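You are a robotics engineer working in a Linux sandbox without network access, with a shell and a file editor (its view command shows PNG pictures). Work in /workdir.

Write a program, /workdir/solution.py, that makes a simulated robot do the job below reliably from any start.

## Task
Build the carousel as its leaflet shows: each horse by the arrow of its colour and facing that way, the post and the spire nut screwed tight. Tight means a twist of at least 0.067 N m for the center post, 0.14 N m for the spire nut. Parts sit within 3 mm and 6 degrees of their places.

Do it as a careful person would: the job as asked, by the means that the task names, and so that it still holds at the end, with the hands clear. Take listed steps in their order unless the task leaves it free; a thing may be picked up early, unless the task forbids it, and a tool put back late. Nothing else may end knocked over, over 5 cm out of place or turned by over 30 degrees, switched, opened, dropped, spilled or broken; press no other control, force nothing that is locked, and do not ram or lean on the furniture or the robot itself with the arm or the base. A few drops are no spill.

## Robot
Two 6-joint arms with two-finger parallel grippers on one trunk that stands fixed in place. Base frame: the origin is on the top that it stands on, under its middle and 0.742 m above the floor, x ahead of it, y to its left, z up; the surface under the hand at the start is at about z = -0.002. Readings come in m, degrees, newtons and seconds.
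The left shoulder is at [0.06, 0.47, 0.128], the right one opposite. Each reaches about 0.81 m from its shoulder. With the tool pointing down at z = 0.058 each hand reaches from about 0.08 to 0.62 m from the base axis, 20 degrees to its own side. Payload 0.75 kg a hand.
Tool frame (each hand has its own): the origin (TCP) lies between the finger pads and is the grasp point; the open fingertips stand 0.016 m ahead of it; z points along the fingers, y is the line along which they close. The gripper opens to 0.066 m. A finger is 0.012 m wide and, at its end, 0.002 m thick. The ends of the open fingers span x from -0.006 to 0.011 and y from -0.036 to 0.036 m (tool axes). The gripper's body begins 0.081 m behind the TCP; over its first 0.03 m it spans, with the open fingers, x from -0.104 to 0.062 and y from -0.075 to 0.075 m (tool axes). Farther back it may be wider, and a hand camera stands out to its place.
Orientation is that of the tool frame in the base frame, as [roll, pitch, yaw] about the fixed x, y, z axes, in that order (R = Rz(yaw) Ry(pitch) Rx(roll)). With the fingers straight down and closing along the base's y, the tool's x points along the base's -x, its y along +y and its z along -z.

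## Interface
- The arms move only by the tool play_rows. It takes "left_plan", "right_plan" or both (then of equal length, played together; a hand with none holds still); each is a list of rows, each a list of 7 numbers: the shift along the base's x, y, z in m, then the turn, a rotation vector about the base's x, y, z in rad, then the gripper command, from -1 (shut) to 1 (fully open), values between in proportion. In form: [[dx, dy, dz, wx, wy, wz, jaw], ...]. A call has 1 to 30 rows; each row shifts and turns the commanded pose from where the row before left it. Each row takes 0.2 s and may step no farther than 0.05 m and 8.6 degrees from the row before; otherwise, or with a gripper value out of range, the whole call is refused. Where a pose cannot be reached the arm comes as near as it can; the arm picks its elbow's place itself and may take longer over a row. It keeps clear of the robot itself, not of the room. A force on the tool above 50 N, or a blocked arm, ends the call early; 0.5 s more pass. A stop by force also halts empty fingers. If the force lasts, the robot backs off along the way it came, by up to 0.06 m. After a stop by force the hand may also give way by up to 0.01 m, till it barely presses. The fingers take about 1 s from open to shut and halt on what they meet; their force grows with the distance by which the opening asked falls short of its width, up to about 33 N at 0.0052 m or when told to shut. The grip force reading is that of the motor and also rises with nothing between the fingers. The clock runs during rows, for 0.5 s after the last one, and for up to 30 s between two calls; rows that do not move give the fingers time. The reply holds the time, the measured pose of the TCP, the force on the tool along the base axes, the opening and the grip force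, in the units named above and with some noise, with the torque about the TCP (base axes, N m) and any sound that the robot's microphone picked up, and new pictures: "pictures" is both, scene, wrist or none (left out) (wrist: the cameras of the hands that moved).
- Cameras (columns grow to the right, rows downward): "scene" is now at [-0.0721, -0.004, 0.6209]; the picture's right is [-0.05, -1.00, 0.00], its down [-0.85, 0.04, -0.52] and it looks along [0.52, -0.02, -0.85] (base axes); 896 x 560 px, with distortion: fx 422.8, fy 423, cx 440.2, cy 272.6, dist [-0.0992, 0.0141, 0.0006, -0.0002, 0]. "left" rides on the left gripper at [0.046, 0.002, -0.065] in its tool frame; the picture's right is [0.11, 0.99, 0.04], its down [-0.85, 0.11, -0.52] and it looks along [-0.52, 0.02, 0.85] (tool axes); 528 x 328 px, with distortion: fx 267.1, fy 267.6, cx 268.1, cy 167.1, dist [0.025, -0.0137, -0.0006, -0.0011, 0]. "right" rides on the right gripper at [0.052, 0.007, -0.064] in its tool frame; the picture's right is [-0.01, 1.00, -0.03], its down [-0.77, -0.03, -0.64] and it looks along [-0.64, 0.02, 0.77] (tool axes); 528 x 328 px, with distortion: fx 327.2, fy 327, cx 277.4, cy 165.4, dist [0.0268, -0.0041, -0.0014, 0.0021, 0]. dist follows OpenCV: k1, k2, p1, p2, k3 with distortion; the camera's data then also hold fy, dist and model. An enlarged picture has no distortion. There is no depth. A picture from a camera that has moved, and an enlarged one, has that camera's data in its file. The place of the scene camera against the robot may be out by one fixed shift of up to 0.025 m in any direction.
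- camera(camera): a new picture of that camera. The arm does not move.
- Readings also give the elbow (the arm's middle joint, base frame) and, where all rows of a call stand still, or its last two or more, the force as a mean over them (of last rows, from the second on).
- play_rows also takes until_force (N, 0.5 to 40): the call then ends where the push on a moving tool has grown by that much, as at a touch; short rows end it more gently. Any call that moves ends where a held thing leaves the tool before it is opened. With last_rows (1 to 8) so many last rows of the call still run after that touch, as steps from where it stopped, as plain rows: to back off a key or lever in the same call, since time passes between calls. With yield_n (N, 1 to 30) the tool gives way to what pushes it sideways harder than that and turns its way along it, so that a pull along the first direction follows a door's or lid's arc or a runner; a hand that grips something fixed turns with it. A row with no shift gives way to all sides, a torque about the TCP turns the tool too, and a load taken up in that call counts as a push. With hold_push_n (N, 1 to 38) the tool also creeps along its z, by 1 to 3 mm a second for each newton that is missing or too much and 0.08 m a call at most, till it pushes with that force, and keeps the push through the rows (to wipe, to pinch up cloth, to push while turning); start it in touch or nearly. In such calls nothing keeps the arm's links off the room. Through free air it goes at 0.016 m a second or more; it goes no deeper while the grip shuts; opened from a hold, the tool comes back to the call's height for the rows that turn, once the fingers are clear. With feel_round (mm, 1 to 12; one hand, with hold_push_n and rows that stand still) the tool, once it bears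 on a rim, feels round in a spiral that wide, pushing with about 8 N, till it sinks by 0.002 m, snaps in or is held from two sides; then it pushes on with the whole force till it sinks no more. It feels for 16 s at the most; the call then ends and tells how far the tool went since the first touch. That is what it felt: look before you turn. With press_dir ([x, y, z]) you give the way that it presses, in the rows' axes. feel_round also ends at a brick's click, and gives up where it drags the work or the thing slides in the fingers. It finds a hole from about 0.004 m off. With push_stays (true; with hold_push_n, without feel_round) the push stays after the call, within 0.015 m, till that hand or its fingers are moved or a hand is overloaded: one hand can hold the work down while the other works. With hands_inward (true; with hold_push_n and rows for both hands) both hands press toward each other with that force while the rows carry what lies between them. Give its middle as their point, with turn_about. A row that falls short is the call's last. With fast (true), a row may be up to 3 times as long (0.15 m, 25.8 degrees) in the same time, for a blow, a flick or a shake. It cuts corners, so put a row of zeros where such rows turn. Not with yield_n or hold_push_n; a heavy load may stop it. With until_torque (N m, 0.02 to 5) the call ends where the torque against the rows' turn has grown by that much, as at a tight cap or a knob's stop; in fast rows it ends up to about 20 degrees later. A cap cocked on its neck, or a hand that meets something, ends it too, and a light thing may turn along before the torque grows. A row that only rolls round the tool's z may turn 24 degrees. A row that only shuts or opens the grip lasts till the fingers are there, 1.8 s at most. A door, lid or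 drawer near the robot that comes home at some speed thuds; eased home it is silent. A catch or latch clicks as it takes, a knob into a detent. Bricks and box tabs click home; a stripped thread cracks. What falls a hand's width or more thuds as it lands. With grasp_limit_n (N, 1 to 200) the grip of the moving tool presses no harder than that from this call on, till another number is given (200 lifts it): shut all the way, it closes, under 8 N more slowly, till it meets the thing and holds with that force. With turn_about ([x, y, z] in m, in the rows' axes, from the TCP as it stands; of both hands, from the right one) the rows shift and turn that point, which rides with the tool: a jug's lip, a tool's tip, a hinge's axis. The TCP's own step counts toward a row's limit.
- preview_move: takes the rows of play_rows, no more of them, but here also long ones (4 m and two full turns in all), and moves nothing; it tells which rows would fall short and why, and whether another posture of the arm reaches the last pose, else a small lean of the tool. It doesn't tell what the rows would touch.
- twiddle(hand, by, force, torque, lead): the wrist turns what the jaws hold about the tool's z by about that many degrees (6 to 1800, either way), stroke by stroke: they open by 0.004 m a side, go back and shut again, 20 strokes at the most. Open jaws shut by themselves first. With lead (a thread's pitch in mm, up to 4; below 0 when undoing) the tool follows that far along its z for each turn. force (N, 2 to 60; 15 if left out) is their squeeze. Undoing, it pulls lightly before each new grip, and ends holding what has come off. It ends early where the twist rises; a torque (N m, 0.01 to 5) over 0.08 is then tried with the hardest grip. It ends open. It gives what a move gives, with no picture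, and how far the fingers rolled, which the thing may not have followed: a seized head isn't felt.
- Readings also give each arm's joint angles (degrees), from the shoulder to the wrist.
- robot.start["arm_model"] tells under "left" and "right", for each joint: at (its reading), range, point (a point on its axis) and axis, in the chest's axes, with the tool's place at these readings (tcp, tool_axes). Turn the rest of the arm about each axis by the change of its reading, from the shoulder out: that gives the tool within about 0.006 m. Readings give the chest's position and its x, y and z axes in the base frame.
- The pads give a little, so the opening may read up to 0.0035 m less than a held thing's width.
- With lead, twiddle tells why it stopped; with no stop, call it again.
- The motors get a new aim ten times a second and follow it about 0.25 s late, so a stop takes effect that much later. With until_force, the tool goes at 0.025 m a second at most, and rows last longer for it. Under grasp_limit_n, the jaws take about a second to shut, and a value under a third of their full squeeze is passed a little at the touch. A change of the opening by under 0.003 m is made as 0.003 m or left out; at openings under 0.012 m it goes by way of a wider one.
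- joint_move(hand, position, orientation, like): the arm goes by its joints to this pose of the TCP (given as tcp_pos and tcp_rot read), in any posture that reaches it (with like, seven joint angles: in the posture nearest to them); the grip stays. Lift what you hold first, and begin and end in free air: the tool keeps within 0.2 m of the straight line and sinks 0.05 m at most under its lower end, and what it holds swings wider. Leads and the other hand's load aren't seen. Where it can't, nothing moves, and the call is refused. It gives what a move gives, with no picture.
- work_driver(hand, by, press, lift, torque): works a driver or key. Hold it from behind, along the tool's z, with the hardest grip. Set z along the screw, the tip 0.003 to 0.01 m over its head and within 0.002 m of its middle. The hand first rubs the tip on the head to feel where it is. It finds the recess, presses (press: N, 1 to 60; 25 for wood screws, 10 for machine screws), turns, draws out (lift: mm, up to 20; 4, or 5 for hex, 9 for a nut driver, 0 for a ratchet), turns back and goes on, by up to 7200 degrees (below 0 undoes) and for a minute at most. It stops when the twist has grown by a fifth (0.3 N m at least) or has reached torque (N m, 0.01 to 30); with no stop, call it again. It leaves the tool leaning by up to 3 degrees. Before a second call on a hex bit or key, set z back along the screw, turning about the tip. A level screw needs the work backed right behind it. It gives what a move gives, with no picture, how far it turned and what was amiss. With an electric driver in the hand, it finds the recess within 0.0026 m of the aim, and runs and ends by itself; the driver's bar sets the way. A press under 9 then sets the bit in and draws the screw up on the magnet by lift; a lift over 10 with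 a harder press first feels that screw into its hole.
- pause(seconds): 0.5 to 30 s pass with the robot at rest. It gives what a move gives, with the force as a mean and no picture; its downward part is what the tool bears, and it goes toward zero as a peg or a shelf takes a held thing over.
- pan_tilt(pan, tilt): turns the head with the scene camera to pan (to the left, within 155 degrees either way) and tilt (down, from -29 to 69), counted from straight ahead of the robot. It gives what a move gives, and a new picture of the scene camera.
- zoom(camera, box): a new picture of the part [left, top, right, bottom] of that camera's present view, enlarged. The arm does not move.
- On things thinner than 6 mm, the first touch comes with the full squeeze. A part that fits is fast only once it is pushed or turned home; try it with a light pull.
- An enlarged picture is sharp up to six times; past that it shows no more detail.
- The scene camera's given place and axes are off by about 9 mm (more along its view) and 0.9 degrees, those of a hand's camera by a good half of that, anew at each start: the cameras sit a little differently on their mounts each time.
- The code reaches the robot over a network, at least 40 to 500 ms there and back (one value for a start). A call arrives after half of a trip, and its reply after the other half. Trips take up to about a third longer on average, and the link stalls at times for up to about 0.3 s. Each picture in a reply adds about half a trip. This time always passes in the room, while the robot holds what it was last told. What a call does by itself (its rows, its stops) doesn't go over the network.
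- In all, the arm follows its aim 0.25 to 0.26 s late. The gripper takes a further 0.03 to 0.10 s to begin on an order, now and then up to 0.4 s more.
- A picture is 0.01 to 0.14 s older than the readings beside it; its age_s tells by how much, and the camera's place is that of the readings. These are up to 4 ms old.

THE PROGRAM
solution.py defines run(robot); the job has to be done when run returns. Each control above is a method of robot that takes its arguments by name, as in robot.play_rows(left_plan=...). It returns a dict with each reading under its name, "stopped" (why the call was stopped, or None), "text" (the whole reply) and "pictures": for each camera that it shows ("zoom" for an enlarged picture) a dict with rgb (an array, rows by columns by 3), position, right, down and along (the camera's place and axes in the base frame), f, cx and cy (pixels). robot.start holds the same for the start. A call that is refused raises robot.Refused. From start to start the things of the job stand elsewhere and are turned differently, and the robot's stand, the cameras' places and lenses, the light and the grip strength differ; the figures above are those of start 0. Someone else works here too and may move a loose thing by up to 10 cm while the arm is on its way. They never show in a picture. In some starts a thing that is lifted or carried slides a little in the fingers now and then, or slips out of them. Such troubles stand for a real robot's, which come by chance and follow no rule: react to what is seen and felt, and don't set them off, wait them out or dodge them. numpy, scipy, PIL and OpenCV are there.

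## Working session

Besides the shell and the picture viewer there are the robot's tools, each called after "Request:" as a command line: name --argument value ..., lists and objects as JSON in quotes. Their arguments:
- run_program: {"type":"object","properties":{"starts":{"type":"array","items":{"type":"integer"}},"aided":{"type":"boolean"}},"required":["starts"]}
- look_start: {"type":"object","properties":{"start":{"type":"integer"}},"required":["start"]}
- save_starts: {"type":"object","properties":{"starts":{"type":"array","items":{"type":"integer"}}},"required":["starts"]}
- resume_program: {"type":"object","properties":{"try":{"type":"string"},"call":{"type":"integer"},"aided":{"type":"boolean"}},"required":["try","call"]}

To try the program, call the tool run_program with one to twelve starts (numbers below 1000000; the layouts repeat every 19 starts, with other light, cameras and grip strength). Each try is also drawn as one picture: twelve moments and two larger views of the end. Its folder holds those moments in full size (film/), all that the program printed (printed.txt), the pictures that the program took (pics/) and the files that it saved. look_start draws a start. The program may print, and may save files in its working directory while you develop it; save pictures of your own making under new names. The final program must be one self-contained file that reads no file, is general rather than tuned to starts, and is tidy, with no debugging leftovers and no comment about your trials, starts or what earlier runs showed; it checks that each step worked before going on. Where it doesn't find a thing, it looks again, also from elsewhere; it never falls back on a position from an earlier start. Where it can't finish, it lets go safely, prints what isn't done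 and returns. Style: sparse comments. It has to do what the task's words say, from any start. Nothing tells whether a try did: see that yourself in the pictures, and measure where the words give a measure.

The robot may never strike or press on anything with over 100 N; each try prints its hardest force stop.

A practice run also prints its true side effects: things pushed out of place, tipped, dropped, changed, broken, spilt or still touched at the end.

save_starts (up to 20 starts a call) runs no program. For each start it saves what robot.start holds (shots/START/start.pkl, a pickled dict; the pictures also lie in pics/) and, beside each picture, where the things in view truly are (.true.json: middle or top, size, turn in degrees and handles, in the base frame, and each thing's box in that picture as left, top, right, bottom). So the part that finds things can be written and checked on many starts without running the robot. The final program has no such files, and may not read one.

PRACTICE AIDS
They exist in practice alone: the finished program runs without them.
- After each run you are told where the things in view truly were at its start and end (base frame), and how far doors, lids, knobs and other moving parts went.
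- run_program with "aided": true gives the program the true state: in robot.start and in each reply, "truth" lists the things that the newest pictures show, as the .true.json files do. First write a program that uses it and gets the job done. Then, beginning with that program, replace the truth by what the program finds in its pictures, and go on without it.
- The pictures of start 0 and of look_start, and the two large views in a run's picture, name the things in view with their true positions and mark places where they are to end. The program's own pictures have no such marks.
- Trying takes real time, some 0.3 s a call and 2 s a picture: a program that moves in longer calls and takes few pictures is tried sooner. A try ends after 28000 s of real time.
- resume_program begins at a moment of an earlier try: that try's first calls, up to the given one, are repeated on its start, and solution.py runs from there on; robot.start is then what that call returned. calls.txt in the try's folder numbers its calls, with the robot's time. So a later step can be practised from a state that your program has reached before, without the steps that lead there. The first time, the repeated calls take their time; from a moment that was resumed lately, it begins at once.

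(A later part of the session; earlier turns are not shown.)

View /workdir/v/m0.png

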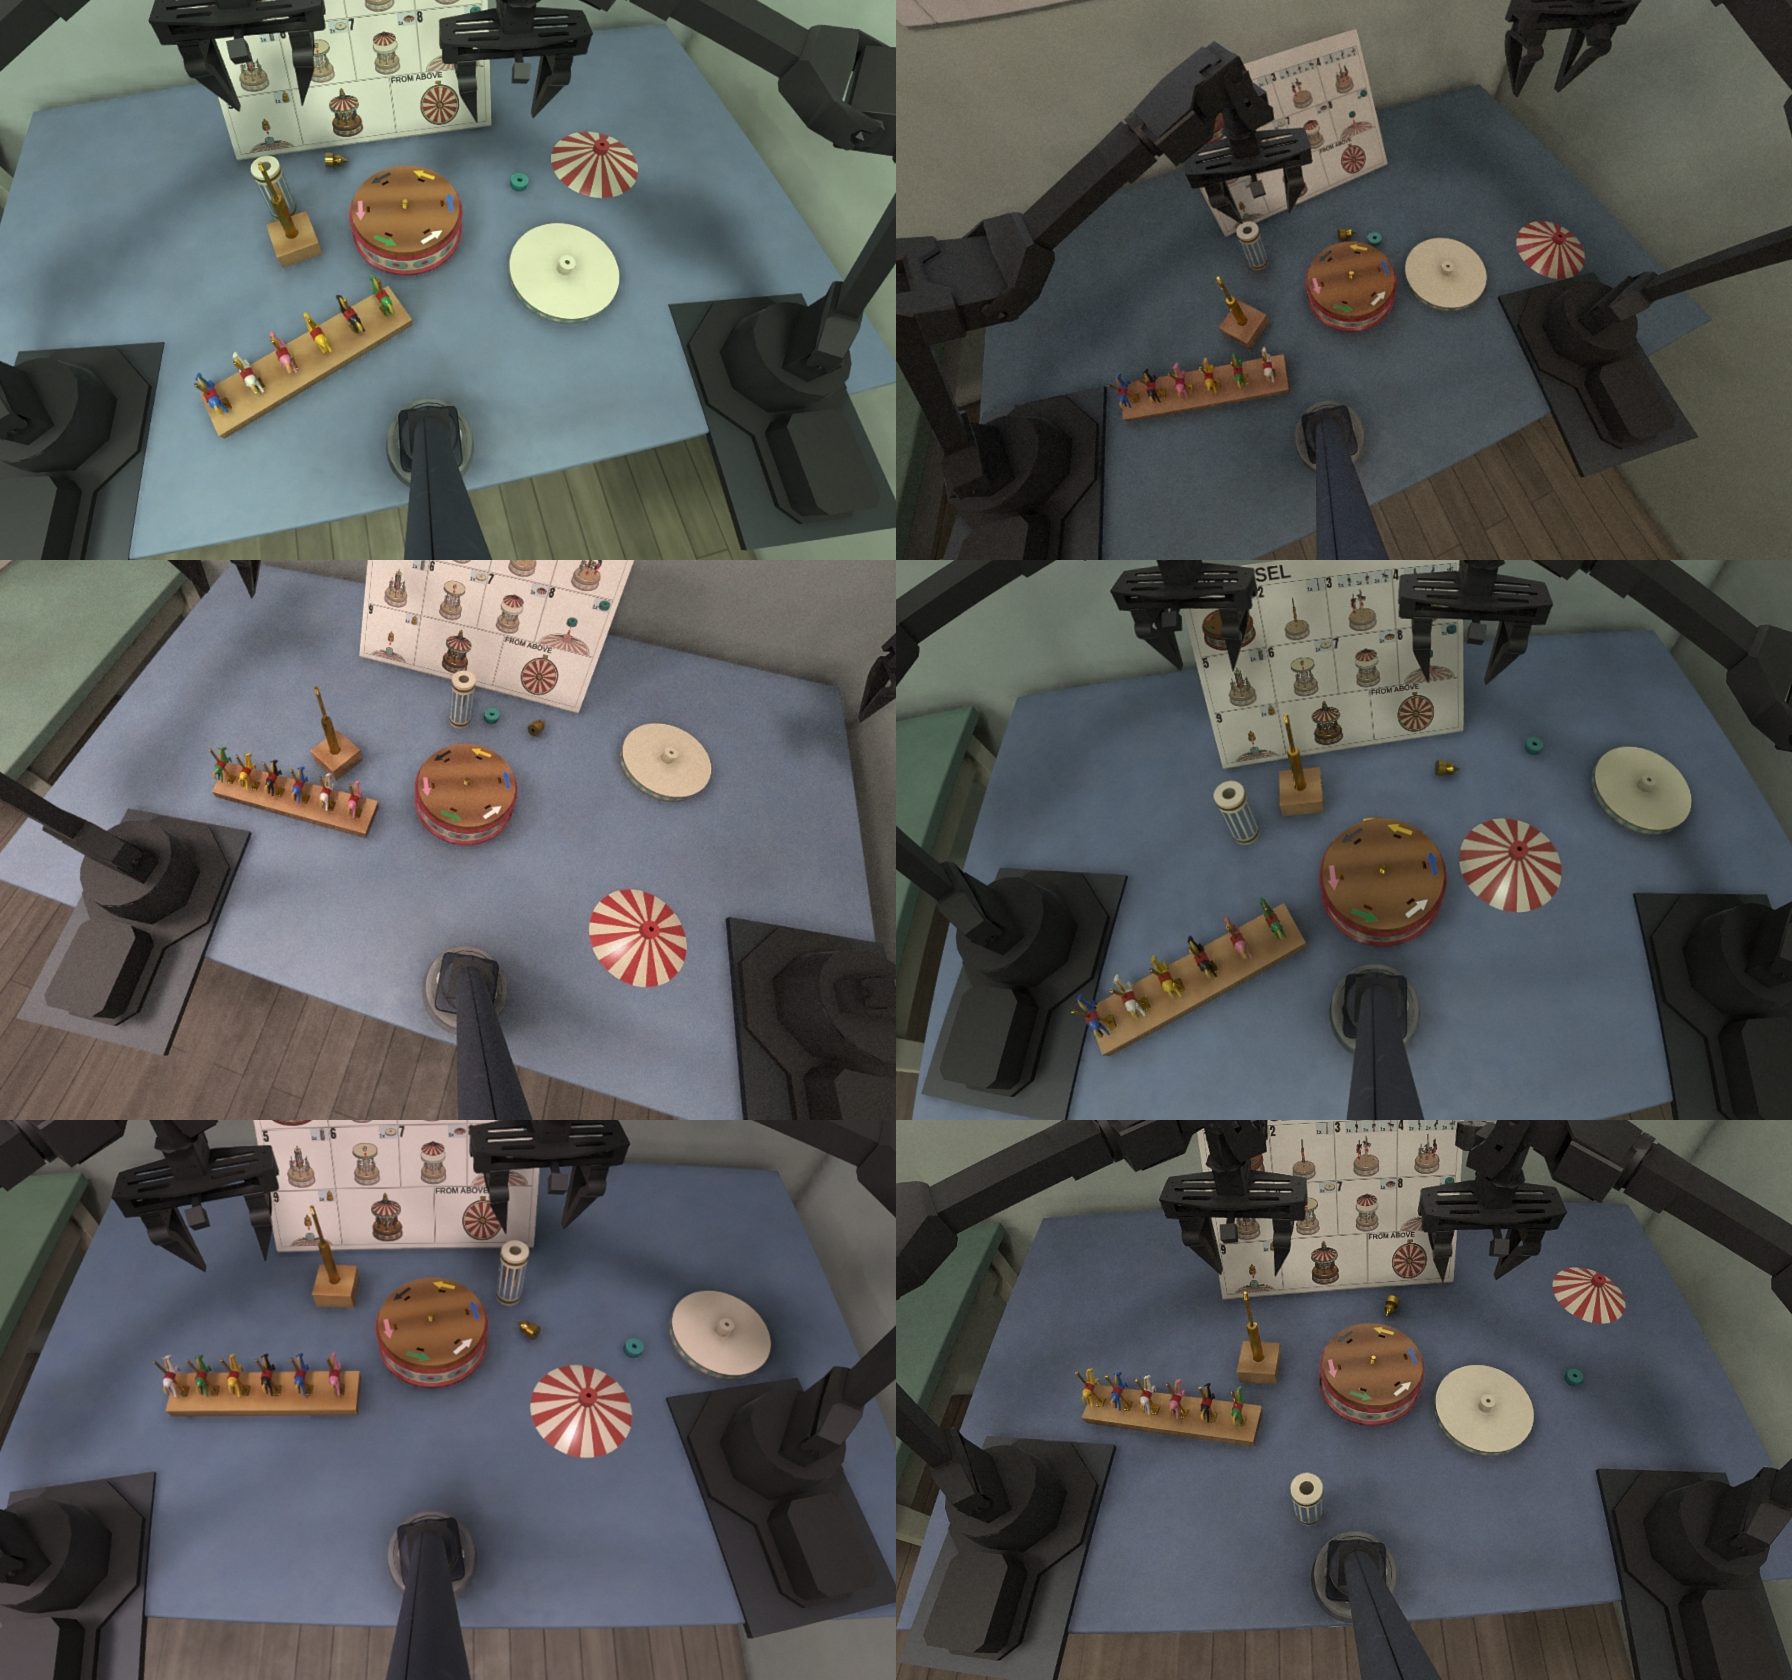

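View /workdir/v/m1.png

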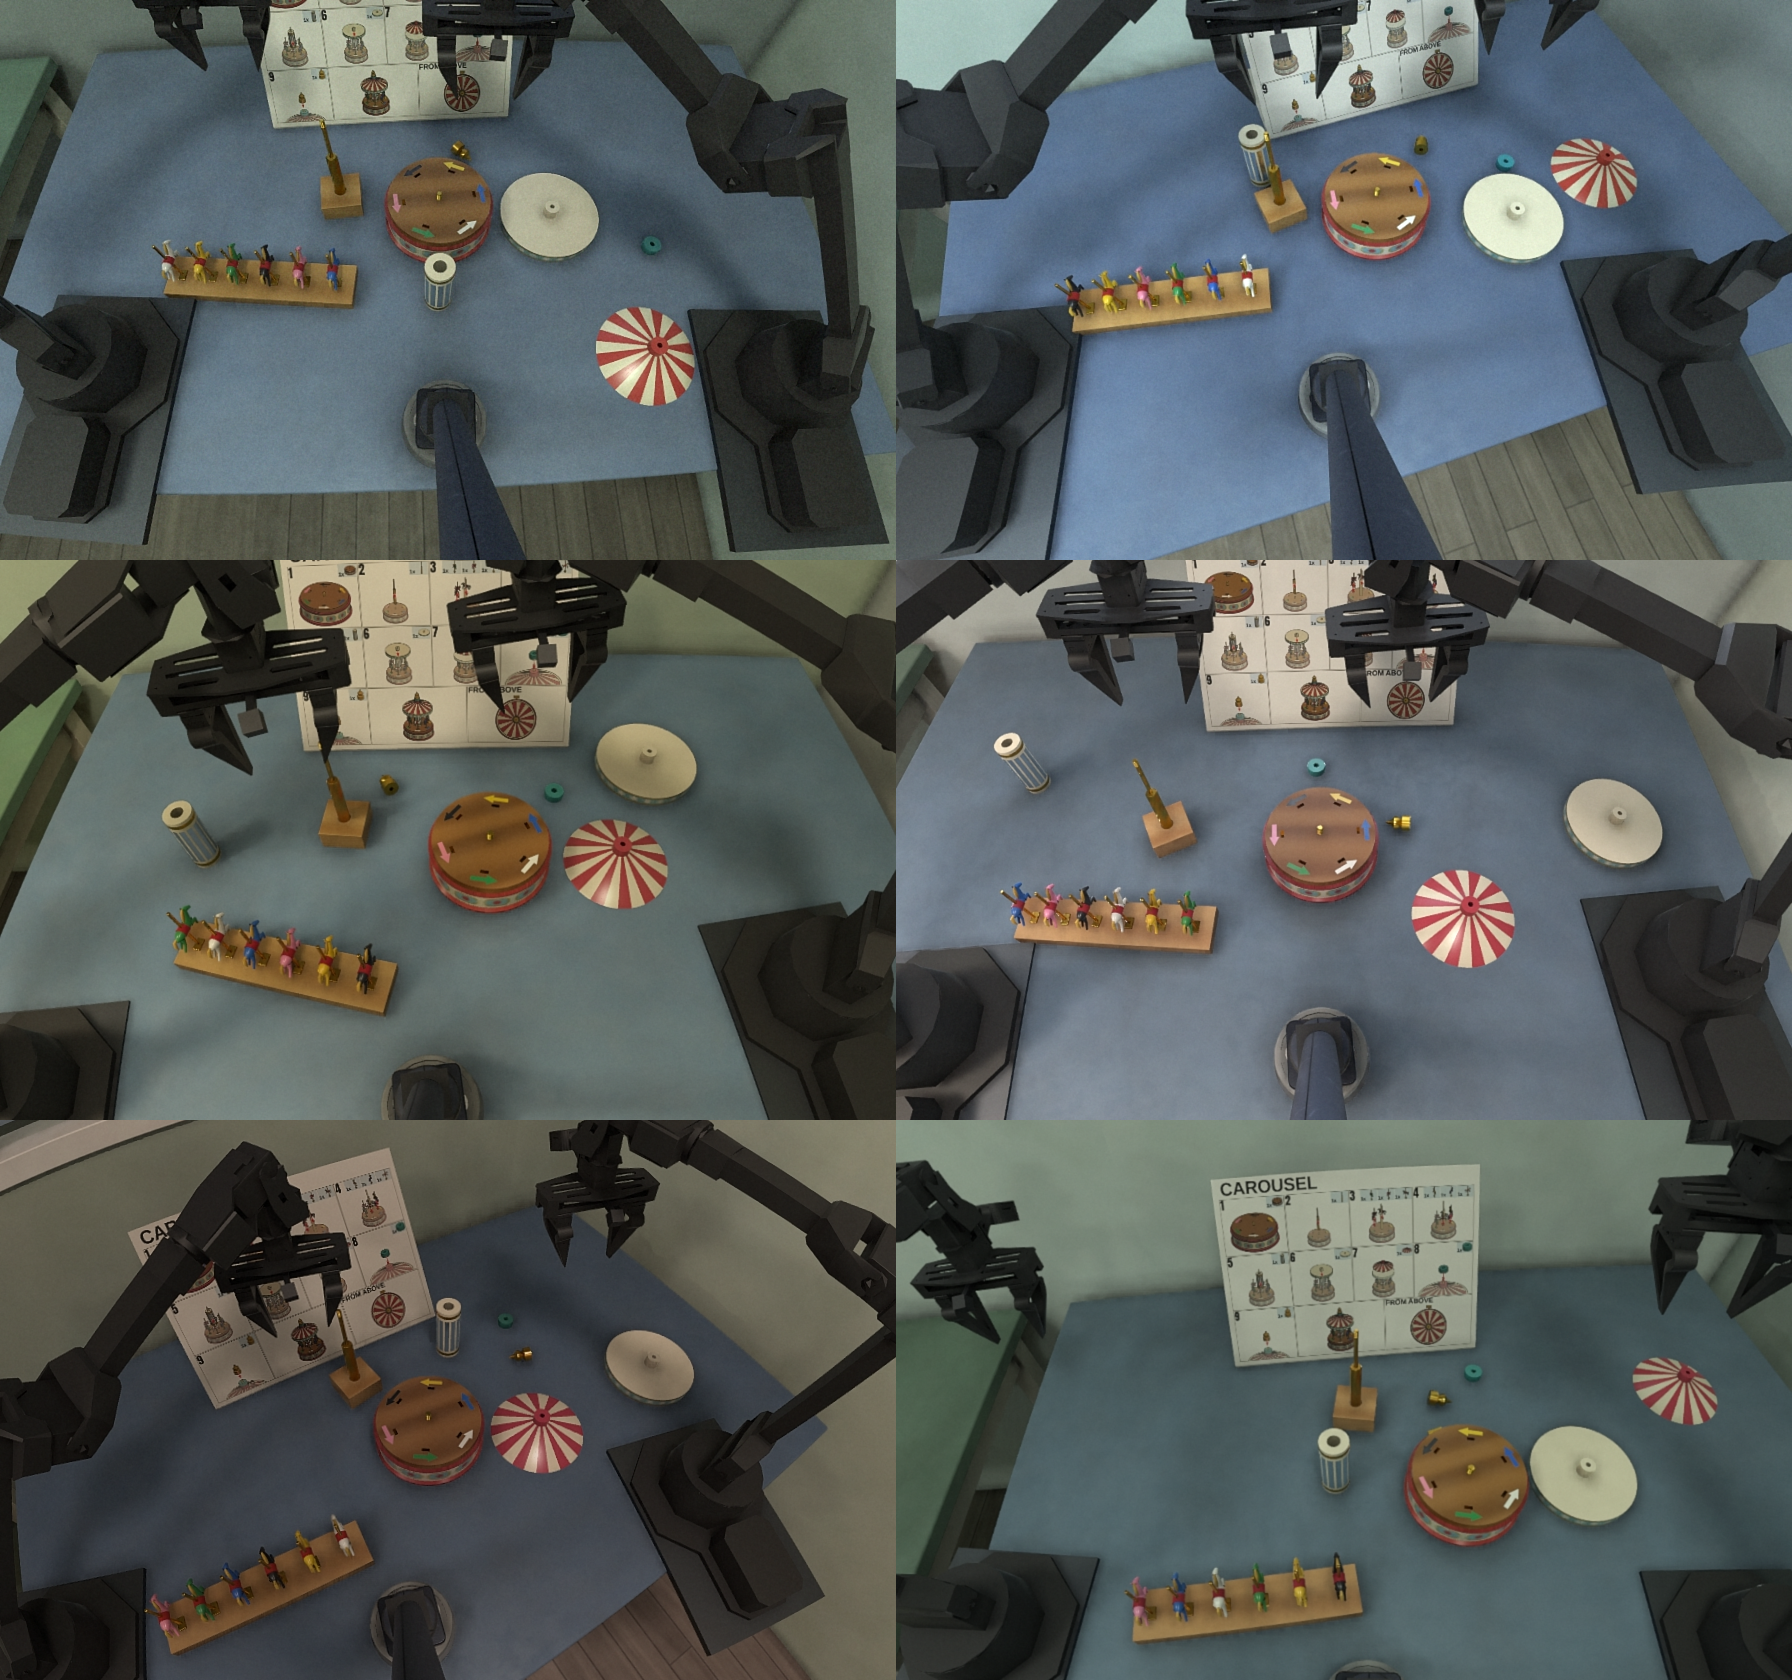

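View /workdir/v/m2.png

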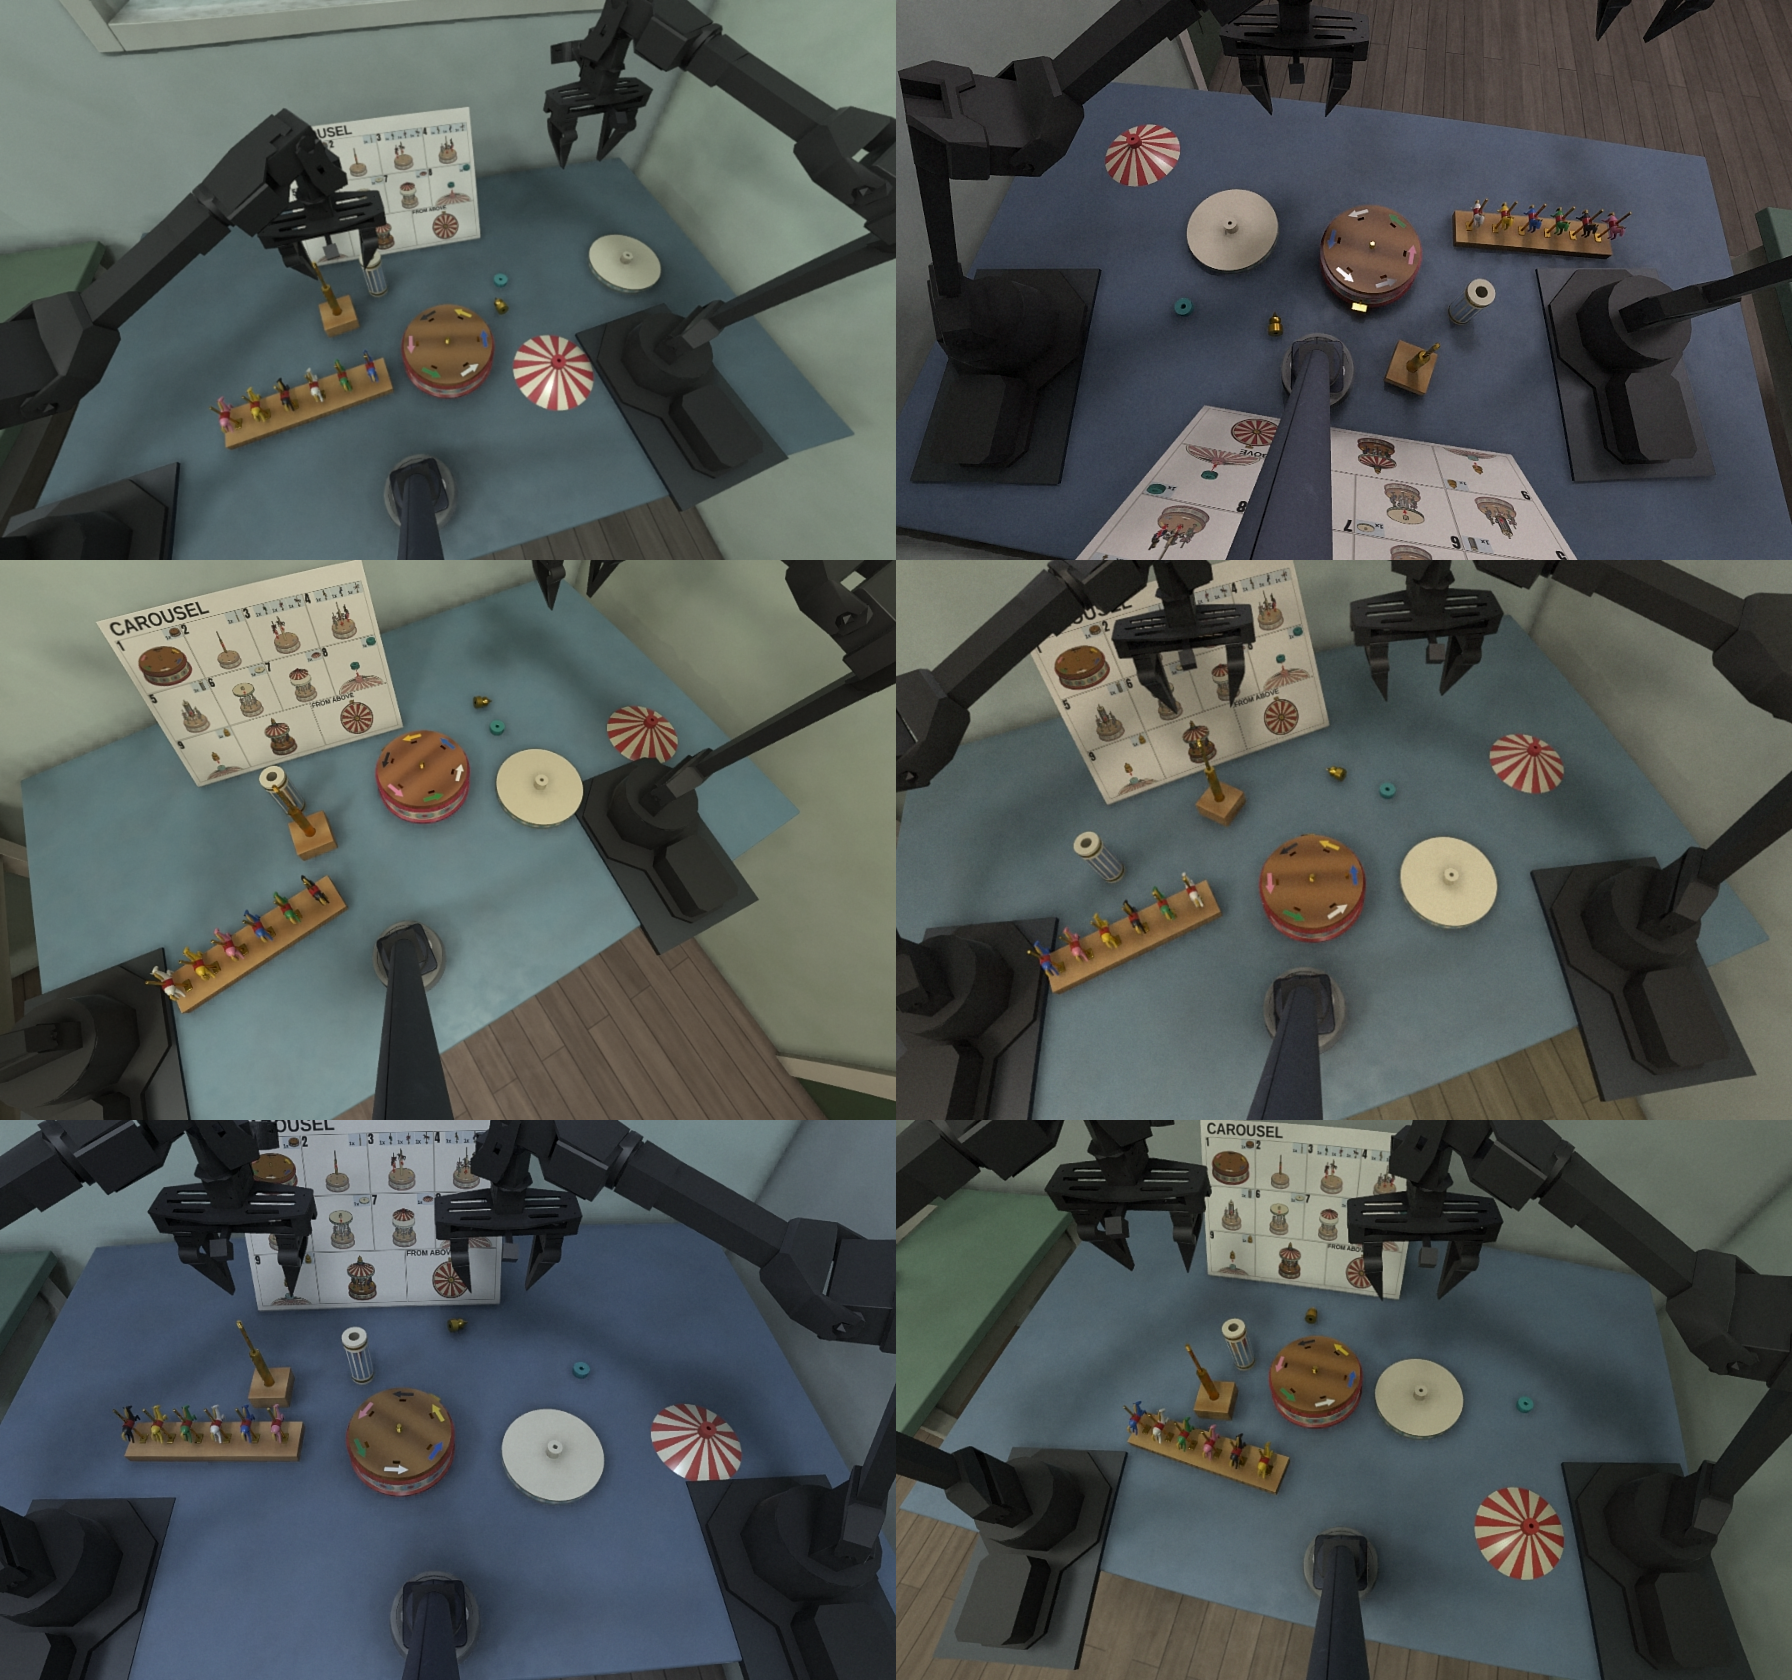

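```bash
cd /workdir; python3 -c "
import pickle,json,numpy as np
for i in range(19):
    t=json.load(open(f'shots/{i}/pics/000_scene.true.json'))['things']
    d={o['name']:o for o in t}
    s=pickle.load(open(f'shots/{i}/start.pkl','rb'))
    f=lambda n:'%s(%d,%d)'%(n.split()[-1][:4],d[n]['centre'][0]*1000,d[n]['centre'][1]*1000) if n in d else '-'
    print(i,'s%.3f'%(d['center post']['size'][2]/.177),'z',d['carousel base']['foot_top_z'][0],*[f(n) for n in ['carousel base','center post','horse holder','mirror drum','ceiling disc','striped canopy','canopy collar','spire nut','carousel leaflet']],d['carousel base']['yaw'],[(o['name'],o['tilt']) for o in t if o['tilt']])
for i in range(19):
    s=pickle.load(open(f'shots/{i}/start.pkl','rb'))
    print(i,s['left_tcp_pos'],s['right_tcp_pos'],s['left_tcp_rot'],s['head pan, tilt'],[s['pictures'][k]['f'] for k in ['scene','left','right']],s['pictures']['scene']['position'],s['arm_model']['left']['point'][1],s['chest position'])
"
```

```text
0 s1.000 z -0.002 base(336,9) post(289,183) hold(170,240) drum(350,308) disc(325,-194) cano(317,-417) coll(494,-195) nut(469,-127) leaf(632,-68) -102.0 [('spire nut', 99)]
1 s1.011 z -0.001 base(338,10) post(316,181) hold(125,152) drum(382,205) disc(231,-216) cano(443,-319) coll(405,-179) nut(474,120) leaf(622,81) -89.0 [('spire nut', 99)]
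2 s0.977 z -0.01 base(257,-96) post(223,105) hold(126,185) drum(360,65) disc(240,-282) cano(245,-526) coll(352,-173) nut(376,-122) leaf(586,-43) -87.0 [('spire nut', 99)]
3 s0.938 z -0.009 base(295,47) post(327,266) hold(236,311) drum(451,77) disc(427,-279) cano(118,-233) coll(466,23) nut(457,-61) leaf(635,67) -74.0 [('spire nut', 99)]
4 s0.994 z -0.006 base(175,-4) post(313,120) hold(29,225) drum(247,197) disc(345,-417) cano(212,-189) coll(424,-252) nut(368,-106) leaf(497,80) -79.0 [('spire nut', 99)]
5 s0.972 z -0.005 base(323,-43) post(434,94) hold(261,208) drum(382,-174) disc(259,-483) cano(171,-236) coll(254,-340) nut(312,-187) leaf(604,-36) -85.0 [('spire nut', 99)]
6 s0.966 z -0.008 base(312,-16) post(322,160) hold(223,285) drum(87,64) disc(261,-196) cano(530,-439) coll(331,-359) nut(455,-52) leaf(595,53) -76.0 [('spire nut', 99)]
7 s0.972 z -0.008 base(323,12) post(345,163) hold(196,267) drum(180,10) disc(323,-163) cano(100,-287) coll(275,-323) nut(441,-29) leaf(609,104) -80.0 [('spire nut', 99)]
8 s1.000 z -0.009 base(291,-84) post(304,63) hold(158,227) drum(375,94) disc(252,-305) cano(334,-480) coll(361,-324) nut(415,-186) leaf(597,-99) -86.0 [('spire nut', 99)]
9 s0.972 z -0.003 base(313,-109) post(387,79) hold(186,163) drum(372,283) disc(443,-381) cano(279,-284) coll(405,-225) nut(460,18) leaf(620,-75) -77.0 [('spire nut', 99)]
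10 s0.915 z -0.004 base(277,-19) post(316,190) hold(182,253) drum(427,409) disc(282,-450) cano(159,-197) coll(412,-21) nut(303,-129) leaf(584,-53) -91.0 [('spire nut', 99)]
11 s1.028 z -0.008 base(280,-94) post(404,0) hold(98,180) drum(446,-178) disc(302,-522) cano(236,-270) coll(480,-305) nut(388,-297) leaf(576,60) -79.0 [('spire nut', 99)]
12 s0.989 z -0.006 base(294,-130) post(420,21) - drum(300,47) disc(314,-313) cano(486,-527) coll(505,-173) nut(445,-113) - -68.0 [('spire nut', 99)]
13 s1.000 z -0.009 base(217,-116) post(354,65) hold(199,142) drum(404,-23) disc(290,-560) cano(116,-288) coll(336,-276) nut(279,-248) leaf(582,-95) -104.0 [('spire nut', 99)]
14 s0.955 z -0.007 base(174,-80) post(5,-136) hold(229,-364) drum(93,-223) disc(236,145) cano(403,333) coll(102,212) nut(76,66) - 77.0 [('spire nut', 99)]
15 s1.000 z -0.006 base(289,-132) post(253,80) - drum(330,99) disc(187,-325) cano(218,-591) coll(342,-316) nut(410,-319) - -65.0 [('spire nut', 99)]
16 s0.904 z -0.01 base(177,-26) post(340,109) hold(128,238) drum(239,283) disc(165,-228) cano(380,-429) coll(339,-166) nut(385,-83) leaf(523,141) -90.0 [('spire nut', 99)]
17 s0.915 z -0.002 base(243,37) post(343,248) hold(252,320) drum(372,107) disc(215,-175) cano(231,-400) coll(366,-248) nut(469,-54) leaf(622,88) -124.0 [('spire nut', 99)]
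18 s0.949 z -0.008 base(307,48) post(265,220) hold(172,222) drum(354,185) disc(282,-128) cano(56,-274) coll(274,-317) nut(464,67) leaf(635,81) -103.0 [('spire nut', 99)]
0 [0.3245, 0.1426, 0.2331] [0.3271, -0.1371, 0.2339] [179.3, -0.5, 179.9] [-2.6, 58.6] [422.8, 267.1, 327.2] [-0.0721 -0.004   0.6209] [0.06, 0.47, 0.0] [0.0001, -0.0001, 0.1281]
1 [0.3239, 0.1439, 0.2807] [0.3352, -0.1151, 0.2331] [179.4, -0.4, -180.0] [-4.1, 62.3] [480.9, 310.6, 278.3] [-0.0787 -0.0059  0.6154] [0.06, 0.47, 0.0] [-0.0001, -0.0, 0.1279]
2 [0.2891, 0.0239, 0.2232] [0.3082, -0.3675, 0.3476] [179.2, -0.4, 179.9] [-13.2, 59.6] [384.1, 311.8, 302.2] [-0.0761 -0.0197  0.6194] [0.06, 0.47, 0.0] [0.0002, 0.0, 0.128]
3 [0.4081, 0.3983, 0.2512] [0.3957, -0.4696, 0.204] [179.9, -0.5, 179.9] [11.2, 62.8] [445.8, 294.9, 251.7] [-0.0809  0.0156  0.6148] [0.06, 0.47, 0.0] [-0.0, 0.0001, 0.128]
4 [0.3587, 0.2156, 0.2298] [0.3444, -0.0831, 0.228] [179.5, -0.5, 179.9] [2.9, 60.9] [468.3, 303.8, 261.7] [-0.076   0.0043  0.6175] [0.06, 0.47, 0.0] [0.0001, 0.0002, 0.1281]
5 [0.3149, 0.1623, 0.2295] [0.312, -0.1682, 0.2306] [179.5, -0.5, -179.9] [-8.5, 63.7] [494.0, 309.4, 318.8] [-0.0819 -0.0117  0.6135] [0.06, 0.47, 0.0] [0.0001, 0.0001, 0.1279]
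6 [0.3211, 0.1503, 0.2262] [0.33, -0.1286, 0.2258] [179.4, -0.4, -180.0] [3.1, 60.4] [458.3, 300.0, 306.6] [-0.0752  0.0046  0.6183] [0.06, 0.47, 0.0] [-0.0, -0.0001, 0.1281]
7 [0.3954, 0.2719, 0.2264] [0.3526, -0.037, 0.2242] [179.6, -0.6, 179.9] [1.2, 65.0] [462.1, 268.3, 309.7] [-0.0833  0.0017  0.6118] [0.06, 0.47, 0.0] [0.0001, -0.0, 0.1281]
8 [0.2889, 0.0304, 0.2617] [0.3426, -0.2407, 0.2621] [179.2, -0.4, 179.9] [-5.7, 64.7] [440.7, 276.1, 252.8] [-0.0832 -0.0078  0.6121] [0.06, 0.47, 0.0] [-0.0001, 0.0001, 0.128]
9 [0.2748, 0.0944, 0.2812] [0.3207, -0.15, 0.2697] [179.3, -0.4, -180.0] [-6.9, 57.7] [543.0, 296.4, 313.6] [-0.0712 -0.0108  0.6224] [0.06, 0.47, 0.0] [0.0, -0.0001, 0.1281]
10 [0.3281, 0.135, 0.255] [0.3329, -0.1193, 0.2283] [179.4, -0.5, 179.9] [-5.9, 60.3] [523.5, 269.5, 248.2] [-0.0754 -0.0087  0.6184] [0.06, 0.47, 0.0] [-0.0001, 0.0, 0.128]
11 [0.3514, 0.0455, 0.2274] [0.3447, -0.3374, 0.2577] [179.3, -0.6, 179.9] [-15.7, 55.2] [456.9, 301.7, 255.2] [-0.07   -0.0253  0.6264] [0.06, 0.47, 0.0] [0.0, 0.0, 0.1282]
12 [0.3951, 0.4707, 0.2033] [0.2996, -0.2927, 0.3468] [-179.9, -0.8, 180.0] [1.6, 53.5] [507.3, 314.8, 316.7] [-0.0639  0.0026  0.6292] [0.06, 0.47, 0.0] [-0.0001, 0.0, 0.128]
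13 [0.2889, 0.023, 0.2252] [0.3287, -0.3768, 0.2928] [179.2, -0.4, 179.9] [-19.1, 54.9] [362.6, 268.3, 303.1] [-0.0712 -0.0308  0.6268] [0.06, 0.47, 0.0] [-0.0001, -0.0001, 0.1281]
14 [0.2903, 0.0152, 0.2262] [0.4057, -0.4125, 0.2572] [179.3, -0.3, 180.0] [-0.2, 68.8] [403.7, 308.4, 268.6] [-9.04e-02 -2.00e-04  6.07e-01] [0.06, 0.47, 0.0] [0.0001, -0.0001, 0.1279]
15 [0.3965, 0.4705, 0.2669] [0.3392, -0.4001, 0.2707] [-179.9, -0.5, 179.9] [-24.1, 65.7] [388.3, 280.7, 319.1] [-0.0911 -0.0308  0.6109] [0.06, 0.47, 0.0] [0.0, -0.0001, 0.1281]
16 [0.3456, 0.0763, 0.2218] [0.3135, -0.1653, 0.2452] [179.4, -0.5, 179.9] [-6.7, 62.3] [448.5, 302.9, 273.4] [-0.079  -0.0095  0.6155] [0.06, 0.47, 0.0] [-0.0, 0.0001, 0.128]
17 [0.306, 0.1793, 0.267] [0.3417, -0.0933, 0.2301] [179.5, -0.4, 180.0] [-1.5, 56.1] [473.3, 270.4, 265.9] [-0.068  -0.0023  0.6248] [0.06, 0.47, 0.0] [0.0, -0.0, 0.1281]
18 [0.2839, 0.2121, 0.3018] [0.2812, -0.0713, 0.265] [179.4, -0.4, 179.9] [1.7, 62.4] [409.4, 297.5, 300.1] [-0.0787  0.0024  0.6153] [0.06, 0.47, 0.0] [-0.0, 0.0002, 0.1278]
```

```bash
cd /workdir; cat > solution.py <<'E'
import numpy as np, pickle
def run(robot):
    print([k for k in dir(robot) if not k.startswith('_')])
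    print(robot.start.get('truth'))
    for b in [[310,40,460,134],[445,40,595,134],[310,115,460,209],[445,115,595,209],[320,160,470,254],[445,160,595,254],[500,300,650,420],[420,200,500,320],[515,235,600,295],[380,430,480,500],[630,300,750,410],[730,230,830,310],[410,300,470,380]]:
        r=robot.zoom(camera='scene',box=b)
        p=r['pictures']['zoom']
        print(b,{k:(v if k!='rgb' else v.shape) for k,v in p.items()})
    print(r['text'])
E
```

```text
(no output)
```

Request:
run_program --starts '[12]' --aided true

```text
start 12: the program ran to its end; ended at 8 s after 13 calls; force stops 0; side effects: none; picture: runs/002_start12/film.png
truly, at the start (base frame, m): carousel base middle [0.294, -0.13, 0.029], turned -68.0 degrees; white carousel horse middle [0.114, 0.173, 0.051], turned 10.0 degrees; blue carousel horse middle [0.106, 0.219, 0.051], turned 10.0 degrees; yellow carousel horse middle [0.13, 0.081, 0.051], turned 10.0 degrees; black carousel horse middle [0.139, 0.035, 0.051], turned 10.0 degrees; pink carousel horse middle [0.098, 0.265, 0.051], turned 10.0 degrees; green carousel horse middle [0.122, 0.127, 0.051], turned 10.0 degrees; mirror drum middle [0.3, 0.047, 0.046], turned 63.0 degrees; ceiling disc middle [0.314, -0.313, 0.011], turned -82.0 degrees; striped canopy middle [0.486, -0.527, 0.016], turned -10.0 degrees; canopy collar middle [0.505, -0.173, 0.0], turned 13.0 degrees; center post middle [0.42, 0.021, 0.088], turned 87.0 degrees; spire nut middle [0.445, -0.113, 0.004], turned -52.0 degrees
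truly, at the end (base frame, m): carousel base middle [0.294, -0.13, 0.029], turned -68.0 degrees; white carousel horse middle [0.114, 0.173, 0.051], turned 10.0 degrees; blue carousel horse middle [0.106, 0.219, 0.051], turned 10.0 degrees; yellow carousel horse middle [0.13, 0.081, 0.051], turned 10.0 degrees; black carousel horse middle [0.139, 0.035, 0.051], turned 10.0 degrees; pink carousel horse middle [0.098, 0.265, 0.051], turned 10.0 degrees; green carousel horse middle [0.122, 0.127, 0.051], turned 10.0 degrees; mirror drum middle [0.3, 0.047, 0.046], turned 63.0 degrees; ceiling disc middle [0.314, -0.313, 0.011], turned -82.0 degrees; striped canopy middle [0.486, -0.527, 0.016], turned -10.0 degrees; canopy collar middle [0.505, -0.173, 0.0], turned 13.0 degrees; center post middle [0.42, 0.021, 0.088], turned 87.0 degrees; spire nut middle [0.445, -0.113, 0.004], turned -52.0 degrees
ray([ 0.0274, -0.9996,  0.    ]), 'down': array([-0.8033, -0.022 , -0.5951]), 'along': array([ 0.5949,  0.0163, -0.8036]), 'f': 2961.2, 'cx': 765.4, 'cy': 808.2, 'age_s': 0.117, 'rgb': (563, 896, 3)}
[445, 160, 595, 254] {'position': array([-0.0639,  0.0026,  0.6292]), 'right': array([ 0.0274, -0.9996,  0.    ]), 'down': array([-0.8033, -0.022 , -0.5951]), 'along': array([ 0.5949,  0.0163, -0.8036]), 'f': 2952.6, 'cx': 20.1, 'cy': 807.5, 'age_s': 0.123, 'rgb': (563, 896, 3)}
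[500, 300, 650, 420] {'position': array([-0.0639,  0.0026,  0.6292]), 'right': array([ 0.0274, -0.9996,  0.    ]), 'down': array([-0.8033, -0.022 , -0.5951]), 'along': array([ 0.5949,  0.0163, -0.8036]), 'f': 2309.2, 'cx': -144.6, 'cy': -17.6, 'age_s': 0.126, 'rgb': (563, 896, 3)}
[420, 200, 500, 320] {'position': array([-0.0639,  0.0026,  0.6292]), 'right': array([ 0.0274, -0.9996,  0.    ]), 'down': array([-0.8033, -0.022 , -0.5951]), 'along': array([ 0.5949,  0.0163, -0.8036]), 'f': 2374.1, 'cx': 391.8, 'cy': 451.4, 'age_s': 0.096, 'rgb': (563, 896, 3)}
[515, 235, 600, 295] {'position': array([-0.0639,  0.0026,  0.6292]), 'right': array([ 0.0274, -0.9996,  0.    ]), 'down': array([-0.8033, -0.022 , -0.5951]), 'along': array([ 0.5949,  0.0163, -0.8036]), 'f': 4707.8, 'cx': -578.7, 'cy': 573.6, 'age_s': 0.125, 'rgb': (563, 896, 3)}
[380, 430, 480, 500] {'position': array([-0.0639,  0.0026,  0.6292]), 'right': array([ 0.0274, -0.9996,  0.    ]), 'down': array([-0.8033, -0.022 , -0.5951]), 'along': array([ 0.5949,  0.0163, -0.8036]), 'f': 3859.4, 'cx': 590.5, 'cy': -1027.1, 'age_s': 0.118, 'rgb': (563, 896, 3)}
[630, 300, 750, 410] {'position': array([-0.0639,  0.0026,  0.6292]), 'right': array([ 0.0274, -0.9996,  0.    ]), 'down': array([-0.8033, -0.022 , -0.5951]), 'along': array([ 0.5949,  0.0163, -0.8036]), 'f': 2452.6, 'cx': -773.0, 'cy': -19.1, 'age_s': 0.111, 'rgb': (563, 896, 3)}
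[730, 230, 830, 310] {'position': array([-0.0639,  0.0026,  0.6292]), 'right': array([ 0.0274, -0.9996,  0.    ]), 'down': array([-0.8033, -0.022 , -0.5951]), 'along': array([ 0.5949,  0.0163, -0.8036]), 'f': 3309.2, 'cx': -1860.3, 'cy': 464.5, 'age_s': 0.104, 'rgb': (563, 896, 3)}
[410, 300, 470, 380] {'position': array([-0.0639,  0.0026,  0.6292]), 'right': array([ 0.0274, -0.9996,  0.    ]), 'down': array([-0.8033, -0.022 , -0.5951]), 'along': array([ 0.5949,  0.0163, -0.8036]), 'f': 3561.1, 'cx': 505.3, 'cy': -27.1, 'age_s': 0.097, 'rgb': (563, 896, 3)}
7.02 times; it has an f, cx and cy of its own
```

```bash
cd /workdir; ls runs/* runs/*/pics; head -c 1200 runs/002*/printed.txt; cat runs/002*/calls.txt | head -5; cat > mont.py <<'E'
import sys,cv2,numpy as np
out,cols,w=sys.argv[1],int(sys.argv[2]),int(sys.argv[3])
ims=[]
for f in sys.argv[4:]:
    i=cv2.imread(f); h=int(w*0.625)
    s=min(w/i.shape[1],h/i.shape[0])
    j=cv2.resize(i,None,fx=s,fy=s,interpolation=cv2.INTER_AREA if s<1 else cv2.INTER_CUBIC)
    c=np.zeros((h,w,3),np.uint8); c[:j.shape[0],:j.shape[1]]=j[:h,:w]
    cv2.putText(c,f.split('/')[-1][:-4],(3,14),0,0.5,(0,255,255),1)
    ims.append(c)
while len(ims)%cols: ims.append(ims[0]*0)
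cv2.imwrite(out,np.vstack([np.hstack(ims[i:i+cols]) for i in range(0,len(ims),cols)]))
E
python3 mont.py v/a.png 2 896 $(ls runs/002*/pics/*zoom*.png | head -6); python3 mont.py v/b.png 2 800 $(ls runs/002*/pics/*zoom*.png | tail -7)
```

```text
runs/002_start12:
calls.txt
film
film.png
pics
printed.txt
solution.py

runs/002_start12/pics:
000_left.json
000_left.png
000_right.json
000_right.png
000_scene.json
000_scene.png
001_zoom.json
001_zoom.png
002_zoom.json
002_zoom.png
003_zoom.json
003_zoom.png
004_zoom.json
004_zoom.png
005_zoom.json
005_zoom.png
006_zoom.json
006_zoom.png
007_zoom.json
007_zoom.png
008_zoom.json
008_zoom.png
009_zoom.json
009_zoom.png
011_zoom.json
011_zoom.png
012_zoom.json
012_zoom.png
013_zoom.json
013_zoom.png
014_zoom.json
014_zoom.png
['Refused', 'start']
[{'name': 'carousel base', 'centre': [0.294, -0.13, 0.029], 'size': [0.162, 0.178, 0.072], 'yaw': -68.0, 'tilt': 0, 'foot_top_z': [-0.006, 0.065]}, {'name': 'white carousel horse', 'centre': [0.114, 0.173, 0.051], 'size': [0.055, 0.014, 0.099], 'yaw': 10.0, 'tilt': 0, 'foot_top_z': [0.002, 0.101]}, {'name': 'blue carousel horse', 'centre': [0.106, 0.219, 0.051], 'size': [0.055, 0.014, 0.099], 'yaw': 10.0, 'tilt': 0, 'foot_top_z': [0.002, 0.101]}, {'name': 'yellow carousel horse', 'centre': [0.13, 0.081, 0.051], 'size': [0.055, 0.014, 0.099], 'yaw': 10.0, 'tilt': 0, 'foot_top_z': [0.002, 0.101]}, {'name': 'black carousel horse', 'centre': [0.139, 0.035, 0.051], 'size': [0.055, 0.014, 0.099], 'yaw': 10.0, 'tilt': 0, 'foot_top_z': [0.002, 0.101]}, {'name': 'pink carousel horse', 'centre': [0.098, 0.265, 0.051], 'size': [0.055, 0.014, 0.099], 'yaw': 10.0, 'tilt': 0, 'foot_top_z': [0.002, 0.101]}, {'name': 'green carousel horse', 'centre': [0.122, 0.127, 0.051], 'size': [0.055, 0.014, 0.099],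 'yaw': 10.0, 'tilt': 0, 'foot_top_z': [0.002, 0.101]}, {'name': 'mirror drum', 'centre': [0.3, 0.047, 0.046], 'size': [0.039, 0.039, 0.105], 'yaw': 63.0, 'tilt': 0, 'foot_top_z1 0.3 s zoom
2 0.8 s zoom
3 1.4 s zoom
4 2.2 s zoom
5 2.7 s zoom
```

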